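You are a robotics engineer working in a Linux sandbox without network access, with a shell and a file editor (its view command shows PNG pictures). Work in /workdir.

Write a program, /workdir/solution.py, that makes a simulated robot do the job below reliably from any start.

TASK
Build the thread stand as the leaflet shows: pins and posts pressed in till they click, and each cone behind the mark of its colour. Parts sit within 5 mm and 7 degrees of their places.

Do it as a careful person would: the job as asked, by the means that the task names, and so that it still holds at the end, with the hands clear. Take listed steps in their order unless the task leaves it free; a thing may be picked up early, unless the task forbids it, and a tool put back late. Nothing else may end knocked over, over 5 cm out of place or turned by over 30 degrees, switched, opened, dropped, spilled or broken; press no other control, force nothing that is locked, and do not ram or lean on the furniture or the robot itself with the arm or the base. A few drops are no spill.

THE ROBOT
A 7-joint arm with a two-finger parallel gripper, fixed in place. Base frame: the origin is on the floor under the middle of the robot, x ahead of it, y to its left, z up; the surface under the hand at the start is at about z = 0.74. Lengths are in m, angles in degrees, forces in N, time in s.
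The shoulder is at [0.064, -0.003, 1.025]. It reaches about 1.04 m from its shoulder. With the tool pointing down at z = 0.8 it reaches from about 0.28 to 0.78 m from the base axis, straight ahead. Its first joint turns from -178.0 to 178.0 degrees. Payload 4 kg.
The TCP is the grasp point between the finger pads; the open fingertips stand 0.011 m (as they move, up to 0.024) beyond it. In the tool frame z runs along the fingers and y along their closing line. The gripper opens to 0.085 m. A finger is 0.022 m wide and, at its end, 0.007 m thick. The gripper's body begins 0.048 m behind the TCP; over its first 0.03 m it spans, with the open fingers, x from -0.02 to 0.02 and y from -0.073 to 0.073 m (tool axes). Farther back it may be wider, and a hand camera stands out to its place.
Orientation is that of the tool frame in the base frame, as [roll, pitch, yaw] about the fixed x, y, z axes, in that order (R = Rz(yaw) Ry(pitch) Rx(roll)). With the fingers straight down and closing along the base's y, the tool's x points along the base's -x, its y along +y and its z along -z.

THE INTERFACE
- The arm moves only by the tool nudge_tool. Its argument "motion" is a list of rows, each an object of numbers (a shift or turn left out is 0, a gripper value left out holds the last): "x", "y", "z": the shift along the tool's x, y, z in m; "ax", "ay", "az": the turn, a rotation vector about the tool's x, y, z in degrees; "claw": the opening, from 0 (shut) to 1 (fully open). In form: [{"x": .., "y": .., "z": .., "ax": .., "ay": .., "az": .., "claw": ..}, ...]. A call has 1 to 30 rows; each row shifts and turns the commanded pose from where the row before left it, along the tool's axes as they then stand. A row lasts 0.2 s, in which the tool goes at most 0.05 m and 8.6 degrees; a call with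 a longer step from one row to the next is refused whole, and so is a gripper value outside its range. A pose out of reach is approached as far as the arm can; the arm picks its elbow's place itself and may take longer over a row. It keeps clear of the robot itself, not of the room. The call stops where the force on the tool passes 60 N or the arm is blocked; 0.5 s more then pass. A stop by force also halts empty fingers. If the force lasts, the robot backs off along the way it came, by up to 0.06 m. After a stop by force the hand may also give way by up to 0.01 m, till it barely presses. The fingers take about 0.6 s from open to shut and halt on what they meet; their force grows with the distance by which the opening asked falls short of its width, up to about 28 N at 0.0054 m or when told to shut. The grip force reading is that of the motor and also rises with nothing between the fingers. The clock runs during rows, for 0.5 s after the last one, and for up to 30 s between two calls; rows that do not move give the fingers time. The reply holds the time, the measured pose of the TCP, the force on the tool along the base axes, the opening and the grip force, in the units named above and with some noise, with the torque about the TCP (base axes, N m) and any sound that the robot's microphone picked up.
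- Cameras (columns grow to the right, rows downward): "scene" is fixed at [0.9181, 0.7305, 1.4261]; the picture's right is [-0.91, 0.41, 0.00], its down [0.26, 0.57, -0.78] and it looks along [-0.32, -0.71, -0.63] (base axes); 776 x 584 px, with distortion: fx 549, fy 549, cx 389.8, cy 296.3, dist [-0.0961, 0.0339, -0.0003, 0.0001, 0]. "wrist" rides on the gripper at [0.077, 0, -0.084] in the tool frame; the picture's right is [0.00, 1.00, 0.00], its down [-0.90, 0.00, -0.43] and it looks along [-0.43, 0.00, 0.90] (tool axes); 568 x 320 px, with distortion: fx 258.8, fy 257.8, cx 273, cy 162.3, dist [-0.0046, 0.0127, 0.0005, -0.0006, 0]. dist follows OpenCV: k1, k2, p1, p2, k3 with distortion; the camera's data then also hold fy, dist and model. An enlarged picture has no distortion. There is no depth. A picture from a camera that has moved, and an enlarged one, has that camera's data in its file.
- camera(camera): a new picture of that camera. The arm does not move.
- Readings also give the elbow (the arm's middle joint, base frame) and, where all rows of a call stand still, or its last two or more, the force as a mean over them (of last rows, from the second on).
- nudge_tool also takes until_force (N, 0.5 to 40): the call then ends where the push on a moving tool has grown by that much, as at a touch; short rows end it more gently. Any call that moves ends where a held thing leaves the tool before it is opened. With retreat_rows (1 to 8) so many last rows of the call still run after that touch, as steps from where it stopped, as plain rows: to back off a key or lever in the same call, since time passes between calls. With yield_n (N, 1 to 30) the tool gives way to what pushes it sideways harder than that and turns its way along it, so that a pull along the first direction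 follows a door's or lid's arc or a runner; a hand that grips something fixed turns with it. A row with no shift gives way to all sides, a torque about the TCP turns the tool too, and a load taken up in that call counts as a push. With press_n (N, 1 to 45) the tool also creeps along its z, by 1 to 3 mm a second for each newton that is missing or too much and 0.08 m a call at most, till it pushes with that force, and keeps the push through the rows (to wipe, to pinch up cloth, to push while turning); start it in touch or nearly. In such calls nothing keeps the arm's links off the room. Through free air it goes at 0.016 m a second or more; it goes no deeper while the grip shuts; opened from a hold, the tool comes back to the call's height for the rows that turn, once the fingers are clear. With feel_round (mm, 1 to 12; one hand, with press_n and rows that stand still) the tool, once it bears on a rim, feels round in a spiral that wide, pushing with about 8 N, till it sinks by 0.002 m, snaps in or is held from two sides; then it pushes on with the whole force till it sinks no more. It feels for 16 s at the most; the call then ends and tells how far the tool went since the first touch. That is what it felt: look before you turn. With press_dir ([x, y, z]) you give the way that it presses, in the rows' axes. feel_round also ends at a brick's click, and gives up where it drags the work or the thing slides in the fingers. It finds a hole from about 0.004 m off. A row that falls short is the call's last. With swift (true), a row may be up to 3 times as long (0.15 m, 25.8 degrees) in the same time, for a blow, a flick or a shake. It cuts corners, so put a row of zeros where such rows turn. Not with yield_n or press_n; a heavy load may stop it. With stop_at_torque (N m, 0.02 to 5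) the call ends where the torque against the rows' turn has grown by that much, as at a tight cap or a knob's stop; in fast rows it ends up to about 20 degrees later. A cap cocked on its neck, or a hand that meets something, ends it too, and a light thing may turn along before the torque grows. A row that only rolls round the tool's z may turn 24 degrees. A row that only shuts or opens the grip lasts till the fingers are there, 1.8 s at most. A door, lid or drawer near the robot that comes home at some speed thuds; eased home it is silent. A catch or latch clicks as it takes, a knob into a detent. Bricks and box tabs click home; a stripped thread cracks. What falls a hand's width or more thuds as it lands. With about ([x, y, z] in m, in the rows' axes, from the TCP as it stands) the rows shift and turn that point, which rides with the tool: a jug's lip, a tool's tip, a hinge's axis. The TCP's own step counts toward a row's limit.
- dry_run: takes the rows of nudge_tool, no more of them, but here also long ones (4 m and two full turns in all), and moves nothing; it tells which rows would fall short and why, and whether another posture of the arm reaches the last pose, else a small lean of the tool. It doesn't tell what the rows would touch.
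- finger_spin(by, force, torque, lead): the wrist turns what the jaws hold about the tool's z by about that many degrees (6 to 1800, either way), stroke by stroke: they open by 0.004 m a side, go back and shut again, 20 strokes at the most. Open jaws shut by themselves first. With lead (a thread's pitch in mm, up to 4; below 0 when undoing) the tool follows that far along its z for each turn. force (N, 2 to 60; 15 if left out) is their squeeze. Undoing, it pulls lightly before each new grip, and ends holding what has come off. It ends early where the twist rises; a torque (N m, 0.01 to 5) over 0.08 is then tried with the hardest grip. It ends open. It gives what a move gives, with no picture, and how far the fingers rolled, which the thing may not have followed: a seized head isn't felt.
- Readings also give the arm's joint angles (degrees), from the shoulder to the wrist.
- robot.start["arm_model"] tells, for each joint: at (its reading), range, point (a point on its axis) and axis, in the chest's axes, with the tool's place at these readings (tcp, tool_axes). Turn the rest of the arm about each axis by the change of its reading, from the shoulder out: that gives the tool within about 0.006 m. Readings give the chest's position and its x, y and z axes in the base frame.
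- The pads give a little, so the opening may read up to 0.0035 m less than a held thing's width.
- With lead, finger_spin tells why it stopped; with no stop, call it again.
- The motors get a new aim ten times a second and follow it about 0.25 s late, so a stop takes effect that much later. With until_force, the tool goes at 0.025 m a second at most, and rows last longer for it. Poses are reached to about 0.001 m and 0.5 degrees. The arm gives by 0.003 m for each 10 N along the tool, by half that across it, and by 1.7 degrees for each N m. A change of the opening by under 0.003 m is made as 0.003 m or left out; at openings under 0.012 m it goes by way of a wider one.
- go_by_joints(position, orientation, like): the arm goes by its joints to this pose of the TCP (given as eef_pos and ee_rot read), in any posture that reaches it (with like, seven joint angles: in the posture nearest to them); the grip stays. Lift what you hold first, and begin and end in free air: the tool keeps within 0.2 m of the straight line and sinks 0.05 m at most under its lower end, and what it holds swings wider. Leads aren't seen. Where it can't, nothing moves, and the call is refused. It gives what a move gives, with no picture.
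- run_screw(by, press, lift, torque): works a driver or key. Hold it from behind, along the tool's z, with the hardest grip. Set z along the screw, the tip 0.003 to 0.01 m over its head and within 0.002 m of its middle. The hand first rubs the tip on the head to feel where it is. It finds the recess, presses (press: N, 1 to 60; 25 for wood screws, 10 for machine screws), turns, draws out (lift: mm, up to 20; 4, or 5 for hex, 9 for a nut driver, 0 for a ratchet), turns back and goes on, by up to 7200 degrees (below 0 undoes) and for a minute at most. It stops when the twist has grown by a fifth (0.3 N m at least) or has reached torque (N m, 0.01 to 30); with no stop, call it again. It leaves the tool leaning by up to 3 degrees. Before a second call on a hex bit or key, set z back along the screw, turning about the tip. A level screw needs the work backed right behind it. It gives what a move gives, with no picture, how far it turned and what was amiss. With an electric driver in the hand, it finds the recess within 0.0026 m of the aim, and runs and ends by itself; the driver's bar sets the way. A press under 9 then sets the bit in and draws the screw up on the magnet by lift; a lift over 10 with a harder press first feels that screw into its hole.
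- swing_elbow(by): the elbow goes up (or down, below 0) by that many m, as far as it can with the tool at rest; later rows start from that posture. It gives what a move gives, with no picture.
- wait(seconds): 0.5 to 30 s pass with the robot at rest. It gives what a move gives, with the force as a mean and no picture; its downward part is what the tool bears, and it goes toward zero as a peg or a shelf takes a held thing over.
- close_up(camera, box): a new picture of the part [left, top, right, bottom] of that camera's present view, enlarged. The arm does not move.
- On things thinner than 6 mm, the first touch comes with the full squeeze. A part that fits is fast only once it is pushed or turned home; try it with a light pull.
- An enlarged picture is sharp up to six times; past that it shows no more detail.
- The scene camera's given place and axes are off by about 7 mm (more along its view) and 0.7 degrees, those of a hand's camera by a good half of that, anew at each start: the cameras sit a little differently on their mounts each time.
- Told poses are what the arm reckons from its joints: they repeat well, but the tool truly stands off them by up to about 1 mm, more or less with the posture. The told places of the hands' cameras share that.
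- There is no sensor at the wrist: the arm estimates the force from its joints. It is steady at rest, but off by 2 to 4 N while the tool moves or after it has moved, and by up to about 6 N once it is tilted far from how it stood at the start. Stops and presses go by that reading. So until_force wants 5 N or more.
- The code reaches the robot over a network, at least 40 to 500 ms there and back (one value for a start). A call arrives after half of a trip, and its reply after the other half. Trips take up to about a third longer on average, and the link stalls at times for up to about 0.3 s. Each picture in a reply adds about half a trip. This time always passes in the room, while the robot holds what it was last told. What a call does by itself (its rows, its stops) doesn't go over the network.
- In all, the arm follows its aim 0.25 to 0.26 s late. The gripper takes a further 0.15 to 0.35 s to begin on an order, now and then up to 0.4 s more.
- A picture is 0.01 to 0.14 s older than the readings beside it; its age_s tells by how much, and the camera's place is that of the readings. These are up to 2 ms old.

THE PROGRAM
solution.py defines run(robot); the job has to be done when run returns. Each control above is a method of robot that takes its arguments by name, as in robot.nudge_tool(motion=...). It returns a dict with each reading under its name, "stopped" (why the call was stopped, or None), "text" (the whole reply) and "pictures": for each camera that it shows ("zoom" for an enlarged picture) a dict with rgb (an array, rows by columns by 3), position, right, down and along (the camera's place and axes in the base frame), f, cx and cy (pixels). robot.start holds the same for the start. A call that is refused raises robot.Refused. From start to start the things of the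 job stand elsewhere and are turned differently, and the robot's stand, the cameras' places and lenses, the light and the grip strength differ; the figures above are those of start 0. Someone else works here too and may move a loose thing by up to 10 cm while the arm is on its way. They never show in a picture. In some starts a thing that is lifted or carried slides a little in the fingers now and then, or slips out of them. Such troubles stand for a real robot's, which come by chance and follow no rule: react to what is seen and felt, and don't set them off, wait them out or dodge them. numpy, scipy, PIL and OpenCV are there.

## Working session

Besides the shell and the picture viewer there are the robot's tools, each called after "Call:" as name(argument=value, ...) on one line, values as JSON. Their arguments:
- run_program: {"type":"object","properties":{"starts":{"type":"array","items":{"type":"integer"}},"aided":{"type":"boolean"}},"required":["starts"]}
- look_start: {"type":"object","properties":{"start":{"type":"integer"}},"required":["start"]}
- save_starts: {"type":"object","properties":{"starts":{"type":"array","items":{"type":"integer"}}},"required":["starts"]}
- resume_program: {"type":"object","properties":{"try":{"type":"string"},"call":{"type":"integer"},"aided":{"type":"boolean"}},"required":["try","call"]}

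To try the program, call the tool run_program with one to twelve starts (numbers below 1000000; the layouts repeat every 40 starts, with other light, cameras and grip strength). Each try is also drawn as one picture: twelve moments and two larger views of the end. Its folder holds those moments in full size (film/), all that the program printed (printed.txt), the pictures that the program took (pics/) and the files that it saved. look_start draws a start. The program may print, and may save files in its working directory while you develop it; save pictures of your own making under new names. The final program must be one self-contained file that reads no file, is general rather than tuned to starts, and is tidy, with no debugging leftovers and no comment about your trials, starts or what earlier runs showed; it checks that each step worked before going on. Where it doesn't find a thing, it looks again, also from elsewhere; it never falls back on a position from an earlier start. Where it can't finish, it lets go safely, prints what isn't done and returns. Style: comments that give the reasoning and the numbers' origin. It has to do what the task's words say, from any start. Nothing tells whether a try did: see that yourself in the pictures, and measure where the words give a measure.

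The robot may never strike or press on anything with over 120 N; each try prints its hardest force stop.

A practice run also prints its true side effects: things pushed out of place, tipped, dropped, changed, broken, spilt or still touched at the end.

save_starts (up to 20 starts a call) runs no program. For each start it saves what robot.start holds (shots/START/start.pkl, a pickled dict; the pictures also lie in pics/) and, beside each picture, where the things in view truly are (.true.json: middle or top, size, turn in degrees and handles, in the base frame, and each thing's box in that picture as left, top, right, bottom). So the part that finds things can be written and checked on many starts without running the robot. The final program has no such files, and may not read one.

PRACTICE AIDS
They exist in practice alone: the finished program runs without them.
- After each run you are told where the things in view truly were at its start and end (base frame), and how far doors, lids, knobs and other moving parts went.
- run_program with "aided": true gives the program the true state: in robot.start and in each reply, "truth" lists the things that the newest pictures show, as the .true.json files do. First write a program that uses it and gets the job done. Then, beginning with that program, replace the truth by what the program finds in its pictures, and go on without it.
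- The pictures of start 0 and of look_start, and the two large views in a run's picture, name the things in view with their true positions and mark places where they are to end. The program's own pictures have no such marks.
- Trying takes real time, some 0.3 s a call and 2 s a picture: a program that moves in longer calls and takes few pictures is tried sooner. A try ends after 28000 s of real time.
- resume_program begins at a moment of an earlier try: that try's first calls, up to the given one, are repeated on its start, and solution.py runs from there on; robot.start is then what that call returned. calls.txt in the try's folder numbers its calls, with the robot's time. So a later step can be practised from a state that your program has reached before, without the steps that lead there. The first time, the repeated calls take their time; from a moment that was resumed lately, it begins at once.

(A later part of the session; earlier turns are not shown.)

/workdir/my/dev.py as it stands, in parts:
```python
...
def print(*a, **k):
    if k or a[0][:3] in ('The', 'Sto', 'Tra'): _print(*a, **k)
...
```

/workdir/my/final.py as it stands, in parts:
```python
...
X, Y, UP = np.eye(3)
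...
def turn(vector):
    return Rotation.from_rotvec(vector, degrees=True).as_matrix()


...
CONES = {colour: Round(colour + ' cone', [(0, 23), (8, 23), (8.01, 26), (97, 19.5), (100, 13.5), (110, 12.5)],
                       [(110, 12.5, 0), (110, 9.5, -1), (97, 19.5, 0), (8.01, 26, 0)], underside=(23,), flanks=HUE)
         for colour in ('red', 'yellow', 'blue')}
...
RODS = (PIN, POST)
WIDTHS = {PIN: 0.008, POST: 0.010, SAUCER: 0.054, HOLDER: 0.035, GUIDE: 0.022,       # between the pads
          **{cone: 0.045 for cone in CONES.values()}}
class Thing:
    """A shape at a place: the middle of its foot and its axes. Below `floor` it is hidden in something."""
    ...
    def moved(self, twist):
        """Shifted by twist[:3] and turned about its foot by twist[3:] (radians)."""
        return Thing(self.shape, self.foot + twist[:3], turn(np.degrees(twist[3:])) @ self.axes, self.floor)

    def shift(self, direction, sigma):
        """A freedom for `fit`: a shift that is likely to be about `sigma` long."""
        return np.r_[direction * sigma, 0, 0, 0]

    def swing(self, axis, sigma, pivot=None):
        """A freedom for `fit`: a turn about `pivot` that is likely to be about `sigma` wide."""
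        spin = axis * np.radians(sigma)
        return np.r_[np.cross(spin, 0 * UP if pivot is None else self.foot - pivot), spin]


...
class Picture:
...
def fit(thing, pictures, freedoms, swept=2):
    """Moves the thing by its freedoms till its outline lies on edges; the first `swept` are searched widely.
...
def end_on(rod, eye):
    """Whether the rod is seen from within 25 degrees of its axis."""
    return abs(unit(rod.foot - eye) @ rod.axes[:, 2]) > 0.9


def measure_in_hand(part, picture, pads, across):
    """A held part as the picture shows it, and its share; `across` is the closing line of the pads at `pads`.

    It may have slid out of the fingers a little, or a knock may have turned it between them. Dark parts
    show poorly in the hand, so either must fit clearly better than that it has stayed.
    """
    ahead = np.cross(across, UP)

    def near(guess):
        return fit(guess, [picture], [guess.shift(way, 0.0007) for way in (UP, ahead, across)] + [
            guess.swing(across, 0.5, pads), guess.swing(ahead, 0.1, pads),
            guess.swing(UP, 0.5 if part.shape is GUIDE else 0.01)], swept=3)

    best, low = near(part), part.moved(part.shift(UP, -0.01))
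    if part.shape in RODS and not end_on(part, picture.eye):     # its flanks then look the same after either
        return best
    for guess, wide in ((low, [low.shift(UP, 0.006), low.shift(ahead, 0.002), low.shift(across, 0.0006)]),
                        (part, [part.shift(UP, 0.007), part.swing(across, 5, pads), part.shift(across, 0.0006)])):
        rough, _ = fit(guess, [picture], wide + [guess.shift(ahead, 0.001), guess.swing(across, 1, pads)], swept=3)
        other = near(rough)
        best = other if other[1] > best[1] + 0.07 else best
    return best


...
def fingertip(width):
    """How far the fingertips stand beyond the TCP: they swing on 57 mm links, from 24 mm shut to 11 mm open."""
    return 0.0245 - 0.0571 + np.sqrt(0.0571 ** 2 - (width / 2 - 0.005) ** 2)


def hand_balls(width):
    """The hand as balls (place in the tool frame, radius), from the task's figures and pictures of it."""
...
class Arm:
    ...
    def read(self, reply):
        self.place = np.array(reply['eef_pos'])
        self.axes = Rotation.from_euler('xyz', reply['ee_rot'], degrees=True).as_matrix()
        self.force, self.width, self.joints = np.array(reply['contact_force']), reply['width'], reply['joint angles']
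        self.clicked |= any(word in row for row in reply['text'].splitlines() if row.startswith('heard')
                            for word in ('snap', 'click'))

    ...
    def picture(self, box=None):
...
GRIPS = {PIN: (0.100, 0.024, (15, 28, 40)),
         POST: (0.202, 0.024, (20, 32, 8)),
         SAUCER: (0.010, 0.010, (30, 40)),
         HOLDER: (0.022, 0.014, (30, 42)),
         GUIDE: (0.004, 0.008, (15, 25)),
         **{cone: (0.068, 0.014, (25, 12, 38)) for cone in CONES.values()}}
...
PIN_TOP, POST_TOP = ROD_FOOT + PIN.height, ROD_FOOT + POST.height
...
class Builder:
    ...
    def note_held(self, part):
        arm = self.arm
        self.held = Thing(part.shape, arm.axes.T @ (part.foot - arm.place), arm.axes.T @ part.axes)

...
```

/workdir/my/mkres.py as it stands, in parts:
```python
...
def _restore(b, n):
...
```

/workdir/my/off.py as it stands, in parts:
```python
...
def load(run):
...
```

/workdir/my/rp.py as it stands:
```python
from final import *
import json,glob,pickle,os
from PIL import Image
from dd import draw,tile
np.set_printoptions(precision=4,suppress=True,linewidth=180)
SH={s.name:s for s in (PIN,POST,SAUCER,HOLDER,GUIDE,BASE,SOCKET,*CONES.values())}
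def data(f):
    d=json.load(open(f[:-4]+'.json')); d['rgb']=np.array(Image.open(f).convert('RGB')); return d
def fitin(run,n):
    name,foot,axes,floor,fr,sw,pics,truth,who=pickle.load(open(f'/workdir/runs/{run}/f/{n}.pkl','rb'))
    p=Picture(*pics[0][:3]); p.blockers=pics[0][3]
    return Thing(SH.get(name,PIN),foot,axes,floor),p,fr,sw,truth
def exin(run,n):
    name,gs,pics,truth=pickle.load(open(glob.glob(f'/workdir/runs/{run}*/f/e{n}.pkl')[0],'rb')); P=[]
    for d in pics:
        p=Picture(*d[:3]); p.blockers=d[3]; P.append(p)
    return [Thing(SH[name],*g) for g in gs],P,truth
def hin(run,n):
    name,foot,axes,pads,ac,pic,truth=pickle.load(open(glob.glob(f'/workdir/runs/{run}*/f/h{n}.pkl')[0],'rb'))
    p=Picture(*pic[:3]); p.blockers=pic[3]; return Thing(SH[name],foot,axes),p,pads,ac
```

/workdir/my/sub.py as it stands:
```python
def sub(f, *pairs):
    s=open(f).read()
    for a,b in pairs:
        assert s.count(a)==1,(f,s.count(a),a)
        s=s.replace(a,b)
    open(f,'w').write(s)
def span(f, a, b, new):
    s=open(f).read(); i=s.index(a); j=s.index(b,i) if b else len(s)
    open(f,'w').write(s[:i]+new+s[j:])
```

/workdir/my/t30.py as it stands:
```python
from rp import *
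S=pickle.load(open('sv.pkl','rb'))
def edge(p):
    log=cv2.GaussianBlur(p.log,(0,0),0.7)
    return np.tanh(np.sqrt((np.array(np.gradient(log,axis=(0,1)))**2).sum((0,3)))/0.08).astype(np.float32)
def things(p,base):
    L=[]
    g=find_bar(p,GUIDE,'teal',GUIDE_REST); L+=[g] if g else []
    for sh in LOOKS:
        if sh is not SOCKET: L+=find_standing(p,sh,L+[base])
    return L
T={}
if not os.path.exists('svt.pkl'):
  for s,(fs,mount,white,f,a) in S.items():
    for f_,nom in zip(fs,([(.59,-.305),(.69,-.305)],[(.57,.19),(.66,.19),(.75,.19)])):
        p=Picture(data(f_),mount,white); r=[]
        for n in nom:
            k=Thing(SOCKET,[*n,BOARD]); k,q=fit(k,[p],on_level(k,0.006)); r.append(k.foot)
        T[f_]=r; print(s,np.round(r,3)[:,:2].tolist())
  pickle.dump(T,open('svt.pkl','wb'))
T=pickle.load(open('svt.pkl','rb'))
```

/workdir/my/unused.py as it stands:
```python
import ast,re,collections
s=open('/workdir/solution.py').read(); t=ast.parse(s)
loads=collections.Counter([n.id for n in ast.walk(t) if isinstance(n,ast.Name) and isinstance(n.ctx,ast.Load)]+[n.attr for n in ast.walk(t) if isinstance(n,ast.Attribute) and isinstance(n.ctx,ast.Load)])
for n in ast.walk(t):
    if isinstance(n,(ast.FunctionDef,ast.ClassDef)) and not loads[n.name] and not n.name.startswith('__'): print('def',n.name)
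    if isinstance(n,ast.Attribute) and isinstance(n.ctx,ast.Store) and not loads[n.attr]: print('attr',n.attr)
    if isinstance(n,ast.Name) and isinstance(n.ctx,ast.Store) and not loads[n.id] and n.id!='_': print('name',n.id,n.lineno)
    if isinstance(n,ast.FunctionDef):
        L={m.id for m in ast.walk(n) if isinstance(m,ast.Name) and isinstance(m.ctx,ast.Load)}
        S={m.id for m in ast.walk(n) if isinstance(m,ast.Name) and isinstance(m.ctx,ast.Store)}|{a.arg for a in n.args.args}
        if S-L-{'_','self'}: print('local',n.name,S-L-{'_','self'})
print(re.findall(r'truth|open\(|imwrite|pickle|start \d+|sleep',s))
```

View /workdir/my/c268.png

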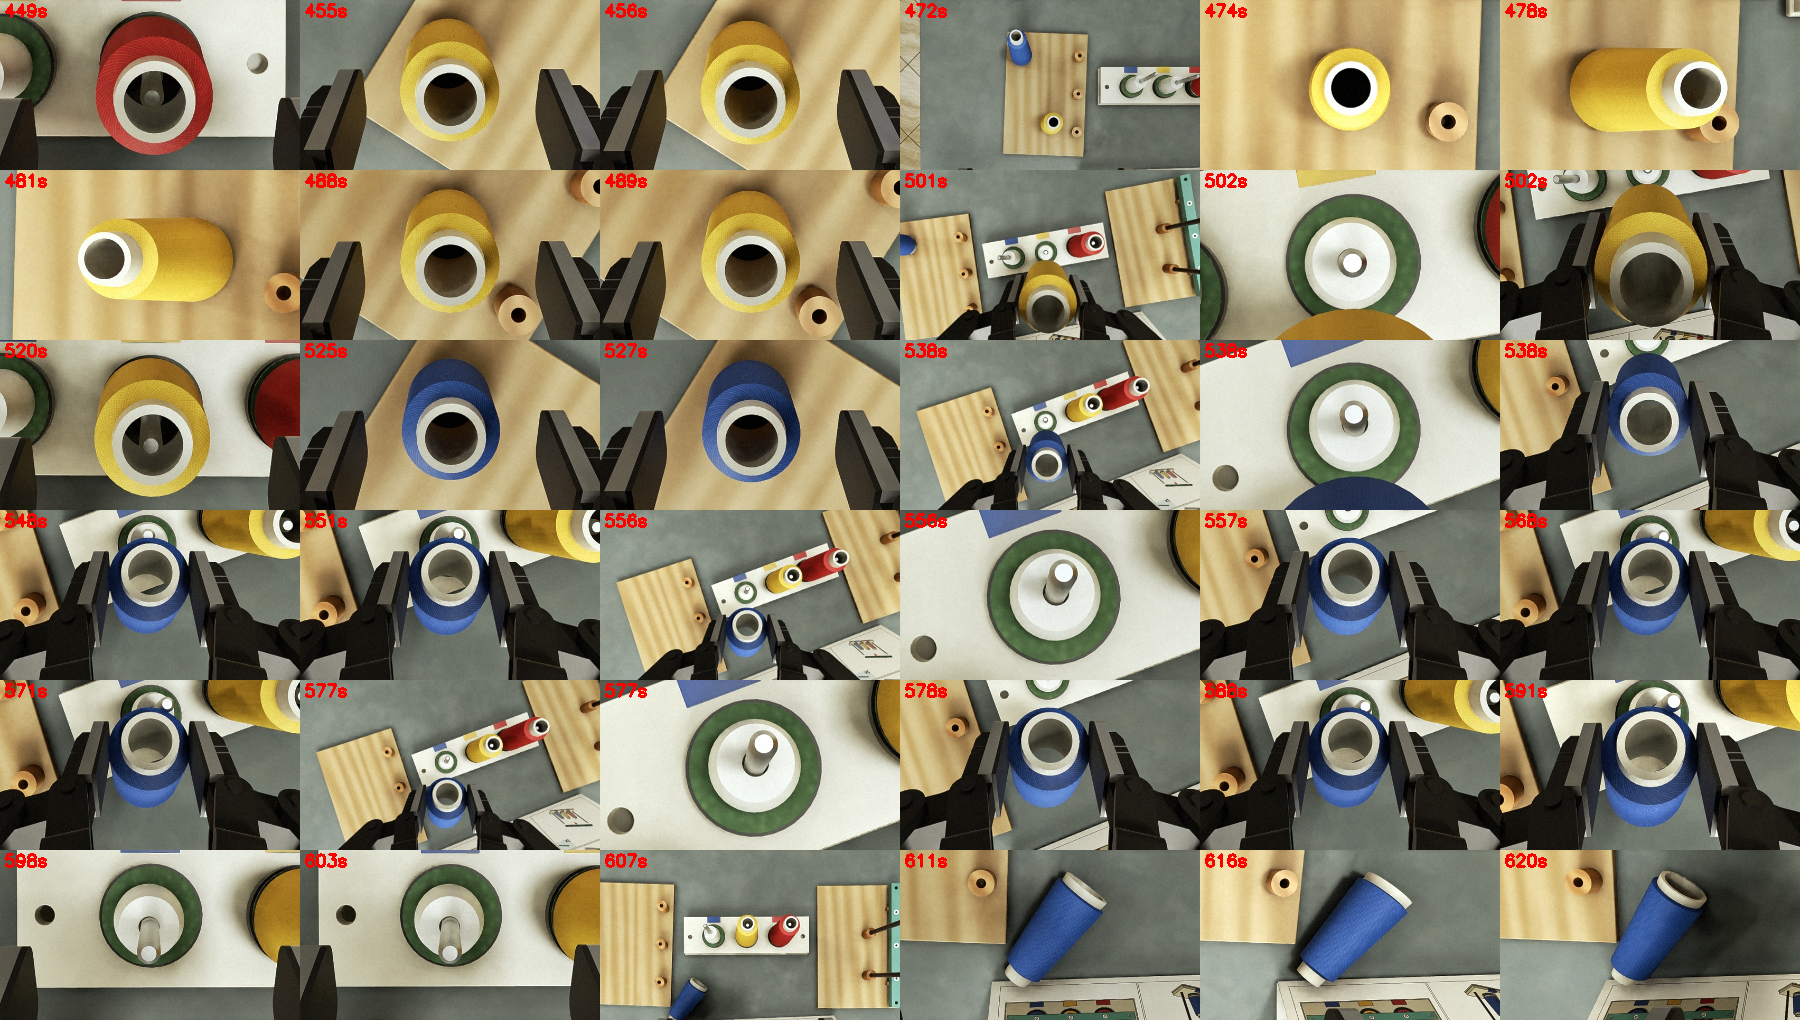

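```bash
cd /workdir/my; cat off.py; sed -n 1,40p t33.py; ls ../runs/053_start268/pics | sed -n '200,206p'; cat ../runs/053_start268/pics/$(ls ../runs/053_start268/pics | grep json | sed -n 101p)
```

```text
from rp import *
def load(run):
    R=f'/workdir/runs/{run}/pics/'
    F=sorted(glob.glob(R+'*.png')); n=lambda f:int(os.path.basename(f)[:3])
    P={n(f):f for f in F if 'scene' not in f}
    ks=sorted(P)[:9]
    white=white_of(Picture(data(P[ks[2]]))); pics=[Picture(data(P[k]),white=white) for k in (ks[3],*ks[5:9])]
    base=find_bar(pics[0],BASE,'white',TABLE); mount=find_mount(pics,base)
    return P,(lambda k:Picture(data(P[k]),mount,white)),base
from t30 import *
import sys
class A: pass
for s,(fs,mount,white,f,a) in [i for i in S.items() if len(sys.argv)<2 or str(i[0]) in sys.argv]:
    R=os.path.dirname(fs[0]); F=sorted(glob.glob(R+'/*zoom.png'))
    b=Builder.__new__(Builder); b.loose=[]; b.built=[]; b.held=None; b.base=Thing(BASE,f,a); b.failed=[]; b.arm=A()
    b.leaflet=Thing(Easel(),[0.485,0,TABLE])
    for f_ in fs:
        i=F.index(f_); Z=[]
        for g in F[i+1:]:
            d=data(g)
            if d['f']<1000: break
            Z.append(d)
        def cu(pts,m):
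            ps=[Picture(d,mount,white) for d in Z]
            return min(ps,key=lambda p:length(p.pixel(np.array(pts)).mean(0)-[284,160]))
        b.view_from=lambda s:Picture(data(f_),mount,white); b.arm.close_up=cu
        b.survey(None)
    c={}
    for t in b.loose: c[t.shape.name]=c.get(t.shape.name,0)+1
    want={'guide':1,'saucer':3,'socket':5,'post':2,'pin':3,'holder':3,'red cone':1,'yellow cone':1,'blue cone':1}
    print(s,'ok' if c==want else (c,[t.foot[:2].round(3) for t in b.loose if t.shape is SOCKET]),end='; ')
398_zoom.png
404_zoom.json
404_zoom.png
406_zoom.json
406_zoom.png
410_wrist.json
410_wrist.png
{"position": [0.7107, 0.0592, 1.012], "right": [-0.343, -0.9394, 0.0018], "down": [-0.9393, 0.3429, 0.0082], "along": [-0.0084, 0.001, -1.0], "f": 505.2, "cx": 272.9, "cy": 10.3, "age_s": 0.048}
```

```bash
cd /workdir/my; cat rp.py | head -20; cat > t40.py <<'EOF'
from off import *
P,pic,base=load('053_start268')
calls=[l.split() for l in open('../runs/053_start268/calls.txt')]
times=[float(c[1]) for c in calls if c[3] in('camera','close_up')]
ks=sorted(P)[1:]
T=dict(zip(ks,times))
C=np.array([[0,1,0],[-.9,0,-.43],[-.43,0,.9]]).T; u,_,v=np.linalg.svd(C); C=u@v
def tool(p):
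    pl,ax=p.told; A=ax@C.T; return pl-A@[0.077,0,-0.084],A
def prep(k,w=0.04):
    p=pic(k); pl,A=tool(p); b=hand_balls(w); p.blockers=np.c_[pl+b[:,:3]@A.T,b[:,3]]; return p,pl,A
def nominal(shape,pl,A):
    h,d,_=GRIPS[shape]; pt=pl+(fingertip(WIDTHS[shape])-d)*A[:,2]
    return Thing(shape,pt-h*UP)
if __name__=='__main__':
    print([(k,T[k]) for k in ks if 500<T[k]<560])
    sel=[k for k in ks if 537<T[k]<558]
    for k in [sel[2],sel[3],sel[-1]]:
        p,pl,A=prep(k); part=nominal(CONES['blue'],pl,A); across=A[:,1]; ahead=np.cross(across,UP)
        s,sh=measure_in_hand(part,p,pl,across)
        print(k,T[k],'now',((s.foot-part.foot)*1000).round(1),round(s.lean,1),round(sh,2))
        res=[]
        for dz in np.arange(0,0.045,0.008):
            for a in range(-30,31,10):
                g=part.moved(part.shift(UP,-dz)); R=turn(a*across); g=Thing(g.shape,pl+R@(g.foot-pl),R@g.axes)
                s,sh=fit(g,[p],[g.shift(UP,0.002),g.shift(ahead,0.003),g.swing(across,2,g.top),g.shift(across,0.0007)],swept=3)
                res.append((round(sh,2),((s.top-part.top)*1000).round(1),round(s.lean,1)))
        for r in sorted(res,key=lambda r:-r[0])[:4]: print('   ',r)
EOF
python t40.py
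```

```text
from final import *
import json,glob,pickle,os
from PIL import Image
from dd import draw,tile
np.set_printoptions(precision=4,suppress=True,linewidth=180)
SH={s.name:s for s in (PIN,POST,SAUCER,HOLDER,GUIDE,BASE,SOCKET,*CONES.values())}
def data(f):
    d=json.load(open(f[:-4]+'.json')); d['rgb']=np.array(Image.open(f).convert('RGB')); return d
def fitin(run,n):
    name,foot,axes,floor,fr,sw,pics,truth,who=pickle.load(open(f'/workdir/runs/{run}/f/{n}.pkl','rb'))
    p=Picture(*pics[0][:3]); p.blockers=pics[0][3]
    return Thing(SH.get(name,PIN),foot,axes,floor),p,fr,sw,truth
def exin(run,n):
    name,gs,pics,truth=pickle.load(open(glob.glob(f'/workdir/runs/{run}*/f/e{n}.pkl')[0],'rb')); P=[]
    for d in pics:
        p=Picture(*d[:3]); p.blockers=d[3]; P.append(p)
    return [Thing(SH[name],*g) for g in gs],P,truth
def hin(run,n):
    name,foot,axes,pads,ac,pic,truth=pickle.load(open(glob.glob(f'/workdir/runs/{run}*/f/h{n}.pkl')[0],'rb'))
    p=Picture(*pic[:3]); p.blockers=pic[3]; return Thing(SH[name],foot,axes),p,pads,ac
[(371, 501.4), (372, 501.6), (373, 501.8), (385, 520.3), (388, 525.4), (390, 526.9), (396, 538.1), (397, 538.3), (398, 538.5), (404, 547.8), (406, 550.6), (410, 556.0), (411, 556.3), (412, 556.6)]
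398 538.5 now [  0.9   0.5 -35.4] 0.2 0.87
    (np.float64(0.84), array([  1.2,   0.5, -35.7]), np.float64(0.2))
    (np.float64(0.83), array([  1.4,   0.4, -35.1]), np.float64(0.0))
    (np.float64(0.81), array([  1.4,   0.5, -35.1]), np.float64(0.7))
    (np.float64(0.66), array([  1.3,   0.5, -36. ]), np.float64(9.0))
404 547.8 now [  6.6  -1.  -18.8] 1.0 0.34
    (np.float64(0.79), array([  9. ,  -2.8, -37.1]), np.float64(22.7))
    (np.float64(0.76), array([  9.1,  -2.8, -37.1]), np.float64(24.0))
    (np.float64(0.73), array([  8.5,  -2.6, -38.7]), np.float64(9.8))
    (np.float64(0.69), array([  8.8,  -2.7, -37.1]), np.float64(9.5))
412 556.6 now [-13.8   6.7  -9.3] 12.4 0.38
    (np.float64(0.78), array([  9. ,  -2.8, -38. ]), np.float64(22.8))
    (np.float64(0.77), array([  9.2,  -2.9, -37.1]), np.float64(22.7))
    (np.float64(0.74), array([  8.9,  -2.8, -37.5]), np.float64(10.3))
    (np.float64(0.73), array([  8.6,  -2.7, -39. ]), np.float64(10.2))
```

```bash
cd /workdir/my; sed -n 394,413p ../runs/053_start268/calls.txt | tr '\n' ';'; echo; sed -n 371,385p ../runs/053_start268/calls.txt | tr '\n' ';'; echo; cat > t41.py <<'EOF'
from t40 import *
for k in (373,398,404,406,412):
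    p,pl,A=prep(k); print(k,T[k],pl, nominal(CONES['blue'],pl,A).foot-[0,0,PIN_TOP])
rng=np.random.default_rng(0)
for i in range(10):
    p,pl,A=prep(398,rng.uniform(0.036,0.04)); part0=nominal(CONES['blue'],pl,A)
    part=part0.moved(np.r_[rng.normal(0,0.0005,3),rng.normal(0,0.004,3)])
    s,sh=measure_in_hand(part,p,pl,A[:,1])
    print(((s.foot-part0.foot)*1000).round(1),round(s.lean,1),round(sh,2))
EOF
python t41.py
```

```text
394 594.3 s nudge_tool;395 595.5 s nudge_tool;396 596.5 s nudge_tool;397 598.1 s nudge_tool;398 598.2 s close_up;399 599.3 s nudge_tool;400 600.9 s nudge_tool;401 602.9 s nudge_tool;402 603.0 s close_up;403 606.8 s nudge_tool;404 606.9 s close_up;405 610.8 s nudge_tool;406 610.9 s close_up;407 615.9 s nudge_tool;408 616.0 s close_up;409 619.6 s nudge_tool;410 619.8 s close_up;411 626.4 s nudge_tool;412 627.8 s swing_elbow;413 627.9 s close_up;
371 563.3 s nudge_tool;372 564.3 s nudge_tool;373 567.7 s nudge_tool;374 567.8 s close_up;375 570.6 s nudge_tool;376 570.7 s close_up;377 573.5 s nudge_tool;378 574.9 s nudge_tool;379 575.9 s nudge_tool;380 577.0 s nudge_tool;381 577.1 s camera;382 577.3 s close_up;383 577.5 s close_up;384 579.9 s nudge_tool;385 581.1 s nudge_tool;
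373 501.8 [ 0.6406 -0.0016  0.9847] [ 0.6439 -0.0022  0.0367]
398 538.5 [0.6425 0.0843 0.9827] [0.6456 0.0832 0.0346]
404 547.8 [0.6785 0.0707 0.9033] [ 0.6816  0.0696 -0.0447]
406 550.6 [0.6793 0.0711 0.8966] [ 0.6824  0.07   -0.0514]
412 556.6 [0.6441 0.0826 0.9829] [0.6473 0.0815 0.0349]
[  0.8   0.3 -35.3] 0.3 0.92
[  1.1   0.8 -35.3] 0.2 0.8
[  0.9   0.5 -35.3] 0.2 0.86
[  1.    0.6 -34.6] 0.3 0.82
[  0.8   0.4 -35.3] 0.3 0.9
[  2.    0.7 -31.2] 0.7 0.42
[  0.7   0.4 -31.9] 0.9 0.43
[  2.2   0.6 -35.1] 0.4 0.78
[  0.8   0.5 -30. ] 0.7 0.41
[  0.7   0.5 -29.2] 0.9 0.39
```

```bash
cd /workdir/my; cat mk.sh; cat > ed32.py <<'EOF'
from sub import sub as _s
sub = lambda f,a,b: _s(f,(a,b))
sub('p2.py','''    best, low = near(part), part.moved(part.shift(UP, -0.01))
    if part.shape in RODS and not end_on(part, picture.eye):     # its flanks then look the same after either
        return best
    for guess, wide in ((low, [low.shift(UP, 0.006), low.shift(ahead, 0.002), low.shift(across, 0.0006)]),
                        (part, [part.shift(UP, 0.007), part.swing(across, 5, pads), part.shift(across, 0.0006)])):
        rough, _ = fit(guess, [picture], wide + [guess.shift(ahead, 0.001), guess.swing(across, 1, pads)], swept=3)
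''','''    best = near(part)
    if part.shape in RODS and not end_on(part, picture.eye):     # its flanks then look the same after either
        return best
    # Each search spans 18 mm either way. A cone can slide 40 mm before its top leaves the pads.
    slides = (0.01, 0.03) if part.shape in CONES.values() else (0.01,)
    searches = [(part.moved(part.shift(UP, -s)), [part.shift(UP, 0.006), part.shift(ahead, 0.002)]) for s in slides]
    for guess, wide in searches + [(part, [part.shift(UP, 0.007), part.swing(across, 5, pads)])]:
        narrow = [guess.shift(across, 0.0006), guess.shift(ahead, 0.001), guess.swing(across, 1, pads)]
        rough, _ = fit(guess, [picture], wide + narrow, swept=3)
''')
EOF
python ed32.py && sh mk.sh final && cmp final.py ../solution.py; python t41.py | tail -10
cp bak10/final.py old10.py
cat > t42.py <<'EOF'
import os; os.environ['OMP_NUM_THREADS']=os.environ['OPENBLAS_NUM_THREADS']='1'
from off import *
import old10, multiprocessing as mp
C=np.array([[0,1,0],[-.9,0,-.43],[-.43,0,.9]]).T; u,_,v=np.linalg.svd(C); C=u@v
def one(run):
    cv2.setNumThreads(1)
    try: P,pic,base=load(run); pic(sorted(P)[5])
    except Exception as e: return [(run,'load failed')]
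    ks=sorted(P); out=[]
    for a,b,c in zip(ks,ks[1:],ks[2:]):
        if 'wrist' in P[a] and b==a+1 and c==a+2:
            p=pic(c); pl,ax=p.told; A=ax@C.T; pl=pl-A@[0.077,0,-0.084]
            bl=hand_balls(0.043); p.blockers=np.c_[pl+bl[:,:3]@A.T,bl[:,3]]
            sh=CONES['blue']; h,d,_=GRIPS[sh]; part=Thing(sh,pl+(fingertip(WIDTHS[sh])-d)*A[:,2]-h*UP)
            if abs(part.foot[2]-PIN_TOP-0.035)>0.005: continue
            s,q=measure_in_hand(part,p,pl,A[:,1]); s0,q0=old10.measure_in_hand(part,p,pl,A[:,1])
            out.append((run,c,round((s.foot-part.foot)[2]*1000,1),round(q,2),round((s0.foot-part.foot)[2]*1000,1),round(q0,2)))
    return out
runs=[os.path.basename(d) for r in ('040','045','052','053') for d in sorted(glob.glob(f'../runs/{r}_start*'))]
R=sum(mp.Pool(6).map(one,runs),[])
print(len(R))
for r in R:
    if len(r)==2 or abs(r[2]-r[4])>0.5 or abs(r[2])>4 or r[3]<0.55: print(*r)
EOF
time python t42.py
```

```text
cd /workdir/my; cat p1.py p2.py p3.py p4.py > final.py; if [ "$1" = final ]; then cp final.py ../solution.py; else cat final.py dev.py > ../solution.py; fi; python -m py_compile ../solution.py; rm -rf ../__pycache__
[  0.8   0.3 -35.3] 0.3 0.92
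[  1.1   0.8 -35.3] 0.2 0.8
[  0.9   0.5 -35.3] 0.2 0.86
[  1.    0.6 -34.6] 0.3 0.82
[  0.8   0.4 -35.3] 0.3 0.9
[  1.4   1.2 -35.3] 0.4 0.77
[  1.    0.8 -35.4] 0.3 0.81
[  2.2   0.6 -35.1] 0.4 0.78
[  0.9   0.5 -35.4] 0.2 0.88
[  1.2   0.9 -35.4] 0.3 0.81
134
040_start225 400 -6.7 0.91 -6.7 0.91
045_start236 333 -26.7 0.8 -26.7 0.8
045_start246 350 -6.1 0.9 -6.1 0.9
045_start246 374 -29.5 0.77 -29.5 0.77
052_start256 355 -5.9 0.96 -5.9 0.96
052_start257 368 -4.7 0.98 -4.7 0.98
052_start259 353 -5.7 0.83 -5.7 0.83
052_start259 377 -35.1 1.0 -35.1 1.0
053_start268 398 -35.4 0.87 -35.4 0.87
053_start268 412 -35.7 0.44 -9.3 0.38
053_start268 429 -35.9 0.45 3.5 0.37
real	5m7.055s
user	9m22.651s
sys	0m34.116s
```

```bash
cd /workdir/my; cat mkres.py; echo ------; cat xp9.py | cut -c1-220 | head -60; sed -n 345,362p ../runs/053_start268/calls.txt | tr '\n' ';'
```

```text
# writes a resume harness from a run's recorded pictures: python mkres.py RUN > xp.py
from off import *
import sys
P,pic,base=load(sys.argv[1]); p=pic(sorted(P)[4]); 
J={k:json.load(open(P[k][:-3]+'json')) for k in P}
ks=sorted(P)[:9]; white=white_of(Picture(data(P[ks[2]]))); pics=[Picture(data(P[k]),white=white) for k in (ks[3],*ks[5:9])]
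mount=find_mount(pics,base); lf=find_leaflet(p,base).foot
v=[k for k in sorted(P) if k>30 and abs(J[k]['position'][1])<0.01 and J[k]['position'][2]>1.24 and 330<J[k]['f']<450][0]
q=pic(v); b=find_bar(q,BASE,'white',TABLE)
print(f'''
def _restore(b, n):
    arm = b.arm; _S['b'] = b; _S['t'] = arm.robot.start['t']
    b.base = Thing(BASE, {b.foot.round(5).tolist()}, turn({bearing(b.axes[:,0]):.3f} * UP)); b.leaflet = Thing(Easel(), {lf.round(4).tolist()})
    arm.mount = np.array({mount.round(5).tolist()}); arm.white = np.array({white.astype(float).round(4).tolist()})
    b.marks = {read_marks(q,b)}; b.to_do = b.steps()
    for _ in range(n): b.built.append(b.to_do.pop(0))
    for x in (0.59, 0.69): b.loose += [Thing(SOCKET, [x, -0.305, BOARD]), Thing(POST, [x, -0.305, BOARD], floor=BOARD + 0.022)]
    for x in (0.57, 0.66, 0.75): b.loose += [Thing(SOCKET, [x, 0.187, BOARD])]
    b.loose.append(Thing(GUIDE, [0.66, -0.365, GUIDE_REST], turn(90 * UP)))''')
------

def _restore(b, n):
    arm = b.arm; _S['b'] = b; _S['t'] = arm.robot.start['t']
    b.base = Thing(BASE, [0.68521, -0.00877, 0.74], turn(0.002 * UP)); b.leaflet = Thing(Easel(), [0.4905, 0.0, 0.74])
    arm.mount = np.array([-0.00713, 0.00115, -0.00364, 0.00814, 0.00411, -0.00681]); arm.white = np.array([1.0465, 1.0143, 0.9392])
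    b.marks = {-0.078: 'red', 0.0: 'yellow', 0.078: 'blue'}; b.to_do = b.steps()
    for _ in range(n): b.built.append(b.to_do.pop(0))
    for x in (0.59, 0.69): b.loose += [Thing(SOCKET, [x, -0.305, BOARD]), Thing(POST, [x, -0.305, BOARD], floor=BOARD + 0.022)]
    for x in (0.57, 0.66, 0.75): b.loose += [Thing(SOCKET, [x, 0.187, BOARD])]
    b.loose.append(Thing(GUIDE, [0.66, -0.365, GUIDE_REST], turn(90 * UP)))
def _prep(b):
    _restore(b, 5); b.to_do = b.to_do[:1]
Builder.prepare = _prep
_wrap('draw_clear', lambda b, r: r and r.foot)
_mv = Arm.move
def _move(arm, *a, **k):
    r = _mv(arm, *a, **k)
    if sys._getframe(1).f_code.co_name == 'draw_clear': _log('   draw', arm.place, arm.force)
    return r
Arm.move = _move
345 526.8 s nudge_tool;346 526.9 s close_up;347 530.6 s nudge_tool;348 532.3 s nudge_tool;349 534.9 s nudge_tool;350 538.0 s nudge_tool;351 538.1 s camera;352 538.3 s close_up;353 538.5 s close_up;354 541.2 s nudge_tool;355 542.4 s nudge_tool;356 543.4 s nudge_tool;357 544.4 s nudge_tool;358 547.7 s nudge_tool;359 547.8 s close_up;360 550.5 s nudge_tool;361 550.6 s close_up;362 553.5 s nudge_tool;
```

```bash
cd /workdir/my; python mkres.py 053_start268 > xp11.py; cat >> xp11.py <<'EOF'
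_S = {}
def _prep(b):
    _restore(b, 11); b.to_do = b.to_do[:1]; arm = b.arm
    sh = CONES['blue']; h, d, _ = GRIPS[sh]
    part = Thing(sh, arm.place + (fingertip(WIDTHS[sh]) - d) * arm.axes[:, 2] - h * UP)
    b.note_held(part); arm.holding = arm.width; b.origin = part; b.ready = True
Builder.prepare = _prep
_mh = Builder.measure_held
def _m(b):
    r = _mh(b); print('slid', round(r * 1000, 1), 'width', b.arm.width); return r
Builder.measure_held = _m
EOF
cat final.py xp11.py > ../solution.py; python -c "import ast;ast.parse(open('../solution.py').read())"; head -7 xp11.py | cut -c1-170
```

```text
def _restore(b, n):
    arm = b.arm; _S['b'] = b; _S['t'] = arm.robot.start['t']
    b.base = Thing(BASE, [0.68874, -0.00924, 0.74], turn(-0.096 * UP)); b.leaflet = Thing(Easel(), [0.4895, 0.0, 0.74])
    arm.mount = np.array([-0.00266, -0.00377, -0.00338, -0.00417, -0.00215, 0.00345]); arm.white = np.array([1.0151, 1.0233, 0.9616])
    b.marks = {-0.078: 'red', 0.0: 'yellow', 0.078: 'blue'}; b.to_do = b.steps()
    for _ in range(n): b.built.append(b.to_do.pop(0))
```

Call:
resume_program(try="053_start268", call=350)

```text
start 268: the program ran to its end; ended at 562 s after 17 calls; force stops 0; side effects: none; picture: runs/054_start268/film.png
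truly, at the start (base frame, m): thread stand base middle [0.75, -0.01, 0.751], turned 90.0 degrees; felted saucer middle [0.75, -0.225, 0.753], turned 90.0 degrees; cone holder middle [0.76, 0.251, 0.768], turned 88.0 degrees; red overlocker cone middle [0.673, 0.335, 0.803], turned 88.0 degrees; felted saucer middle [0.66, -0.225, 0.753], turned 90.0 degrees; cone holder middle [0.67, 0.255, 0.768], turned 88.0 degrees; yellow overlocker cone middle [0.583, 0.339, 0.803], turned 88.0 degrees; felted saucer middle [0.57, -0.225, 0.753], turned 90.0 degrees; cone holder middle [0.58, 0.259, 0.768], turned 88.0 degrees; blue overlocker cone middle [0.763, 0.331, 0.803], turned 88.0 degrees; thread guide middle [0.66, -0.365, 0.761], turned 180.0 degrees; spool pin middle [0.757, 0.191, 0.81], turned 88.0 degrees; spool pin middle [0.667, 0.195, 0.81], turned 88.0 degrees; spool pin middle [0.578, 0.199, 0.81], turned 88.0 degrees; tall post middle [0.69, -0.305, 0.864], turned 90.0 degrees; tall post middle [0.59, -0.305, 0.864], turned 90.0 degrees
truly, at the end (base frame, m): thread stand base middle [0.688, -0.01, 0.751], turned 90.0 degrees; felted saucer middle [0.685, 0.069, 0.767], turned 105.0 degrees; red overlocker cone middle [0.683, -0.088, 0.828], turned 58.0 degrees; felted saucer middle [0.684, -0.01, 0.767], turned 105.0 degrees; yellow overlocker cone middle [0.683, -0.01, 0.828], turned 34.0 degrees; felted saucer middle [0.685, -0.088, 0.767], turned 140.0 degrees; cone holder middle [0.685, 0.068, 0.793], turned 59.0 degrees; blue overlocker cone middle [0.685, 0.068, 0.828], turned 38.0 degrees; thread guide middle [0.66, -0.365, 0.761], turned -180.0 degrees; spool pin middle [0.686, 0.068, 0.811], turned 73.0 degrees; spool pin middle [0.683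, -0.009, 0.811], turned 72.0 degrees; spool pin middle [0.684, -0.088, 0.811], turned 74.0 degrees; tall post middle [0.69, -0.305, 0.864], turned 90.0 degrees; tall post middle [0.59, -0.305, 0.864], turned 90.0 degrees; thread stand leaflet middle [0.389, -0.019, 0.873], turned 92.0 degrees
slid 34.3 width 0.0399
The thread stand is built.
```

```bash
cd /workdir/my; sh mk.sh final; diff bak10/final.py ../solution.py; awk 'length>120' ../solution.py; python unused.py; python smoke.py | tail -1; mkdir -p bak11; cp p1.py p2.py p3.py p4.py final.py bak11/
```

```text
667c667
<     best, low = near(part), part.moved(part.shift(UP, -0.01))
---
>     best = near(part)
670,672c670,675
<     for guess, wide in ((low, [low.shift(UP, 0.006), low.shift(ahead, 0.002), low.shift(across, 0.0006)]),
<                         (part, [part.shift(UP, 0.007), part.swing(across, 5, pads), part.shift(across, 0.0006)])):
<         rough, _ = fit(guess, [picture], wide + [guess.shift(ahead, 0.001), guess.swing(across, 1, pads)], swept=3)
---
>     # Each search spans 18 mm either way. A cone can slide 40 mm before its top leaves the pads.
>     slides = (0.01, 0.03) if part.shape in CONES.values() else (0.01,)
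>     searches = [(part.moved(part.shift(UP, -s)), [part.shift(UP, 0.006), part.shift(ahead, 0.002)]) for s in slides]
>     for guess, wide in searches + [(part, [part.shift(UP, 0.007), part.swing(across, 5, pads)])]:
>         narrow = [guess.shift(across, 0.0006), guess.shift(ahead, 0.001), guess.swing(across, 1, pads)]
>         rough, _ = fit(guess, [picture], wide + narrow, swept=3)
def run
[]
Stopped, because the base was not found. Not in place: everything.
```

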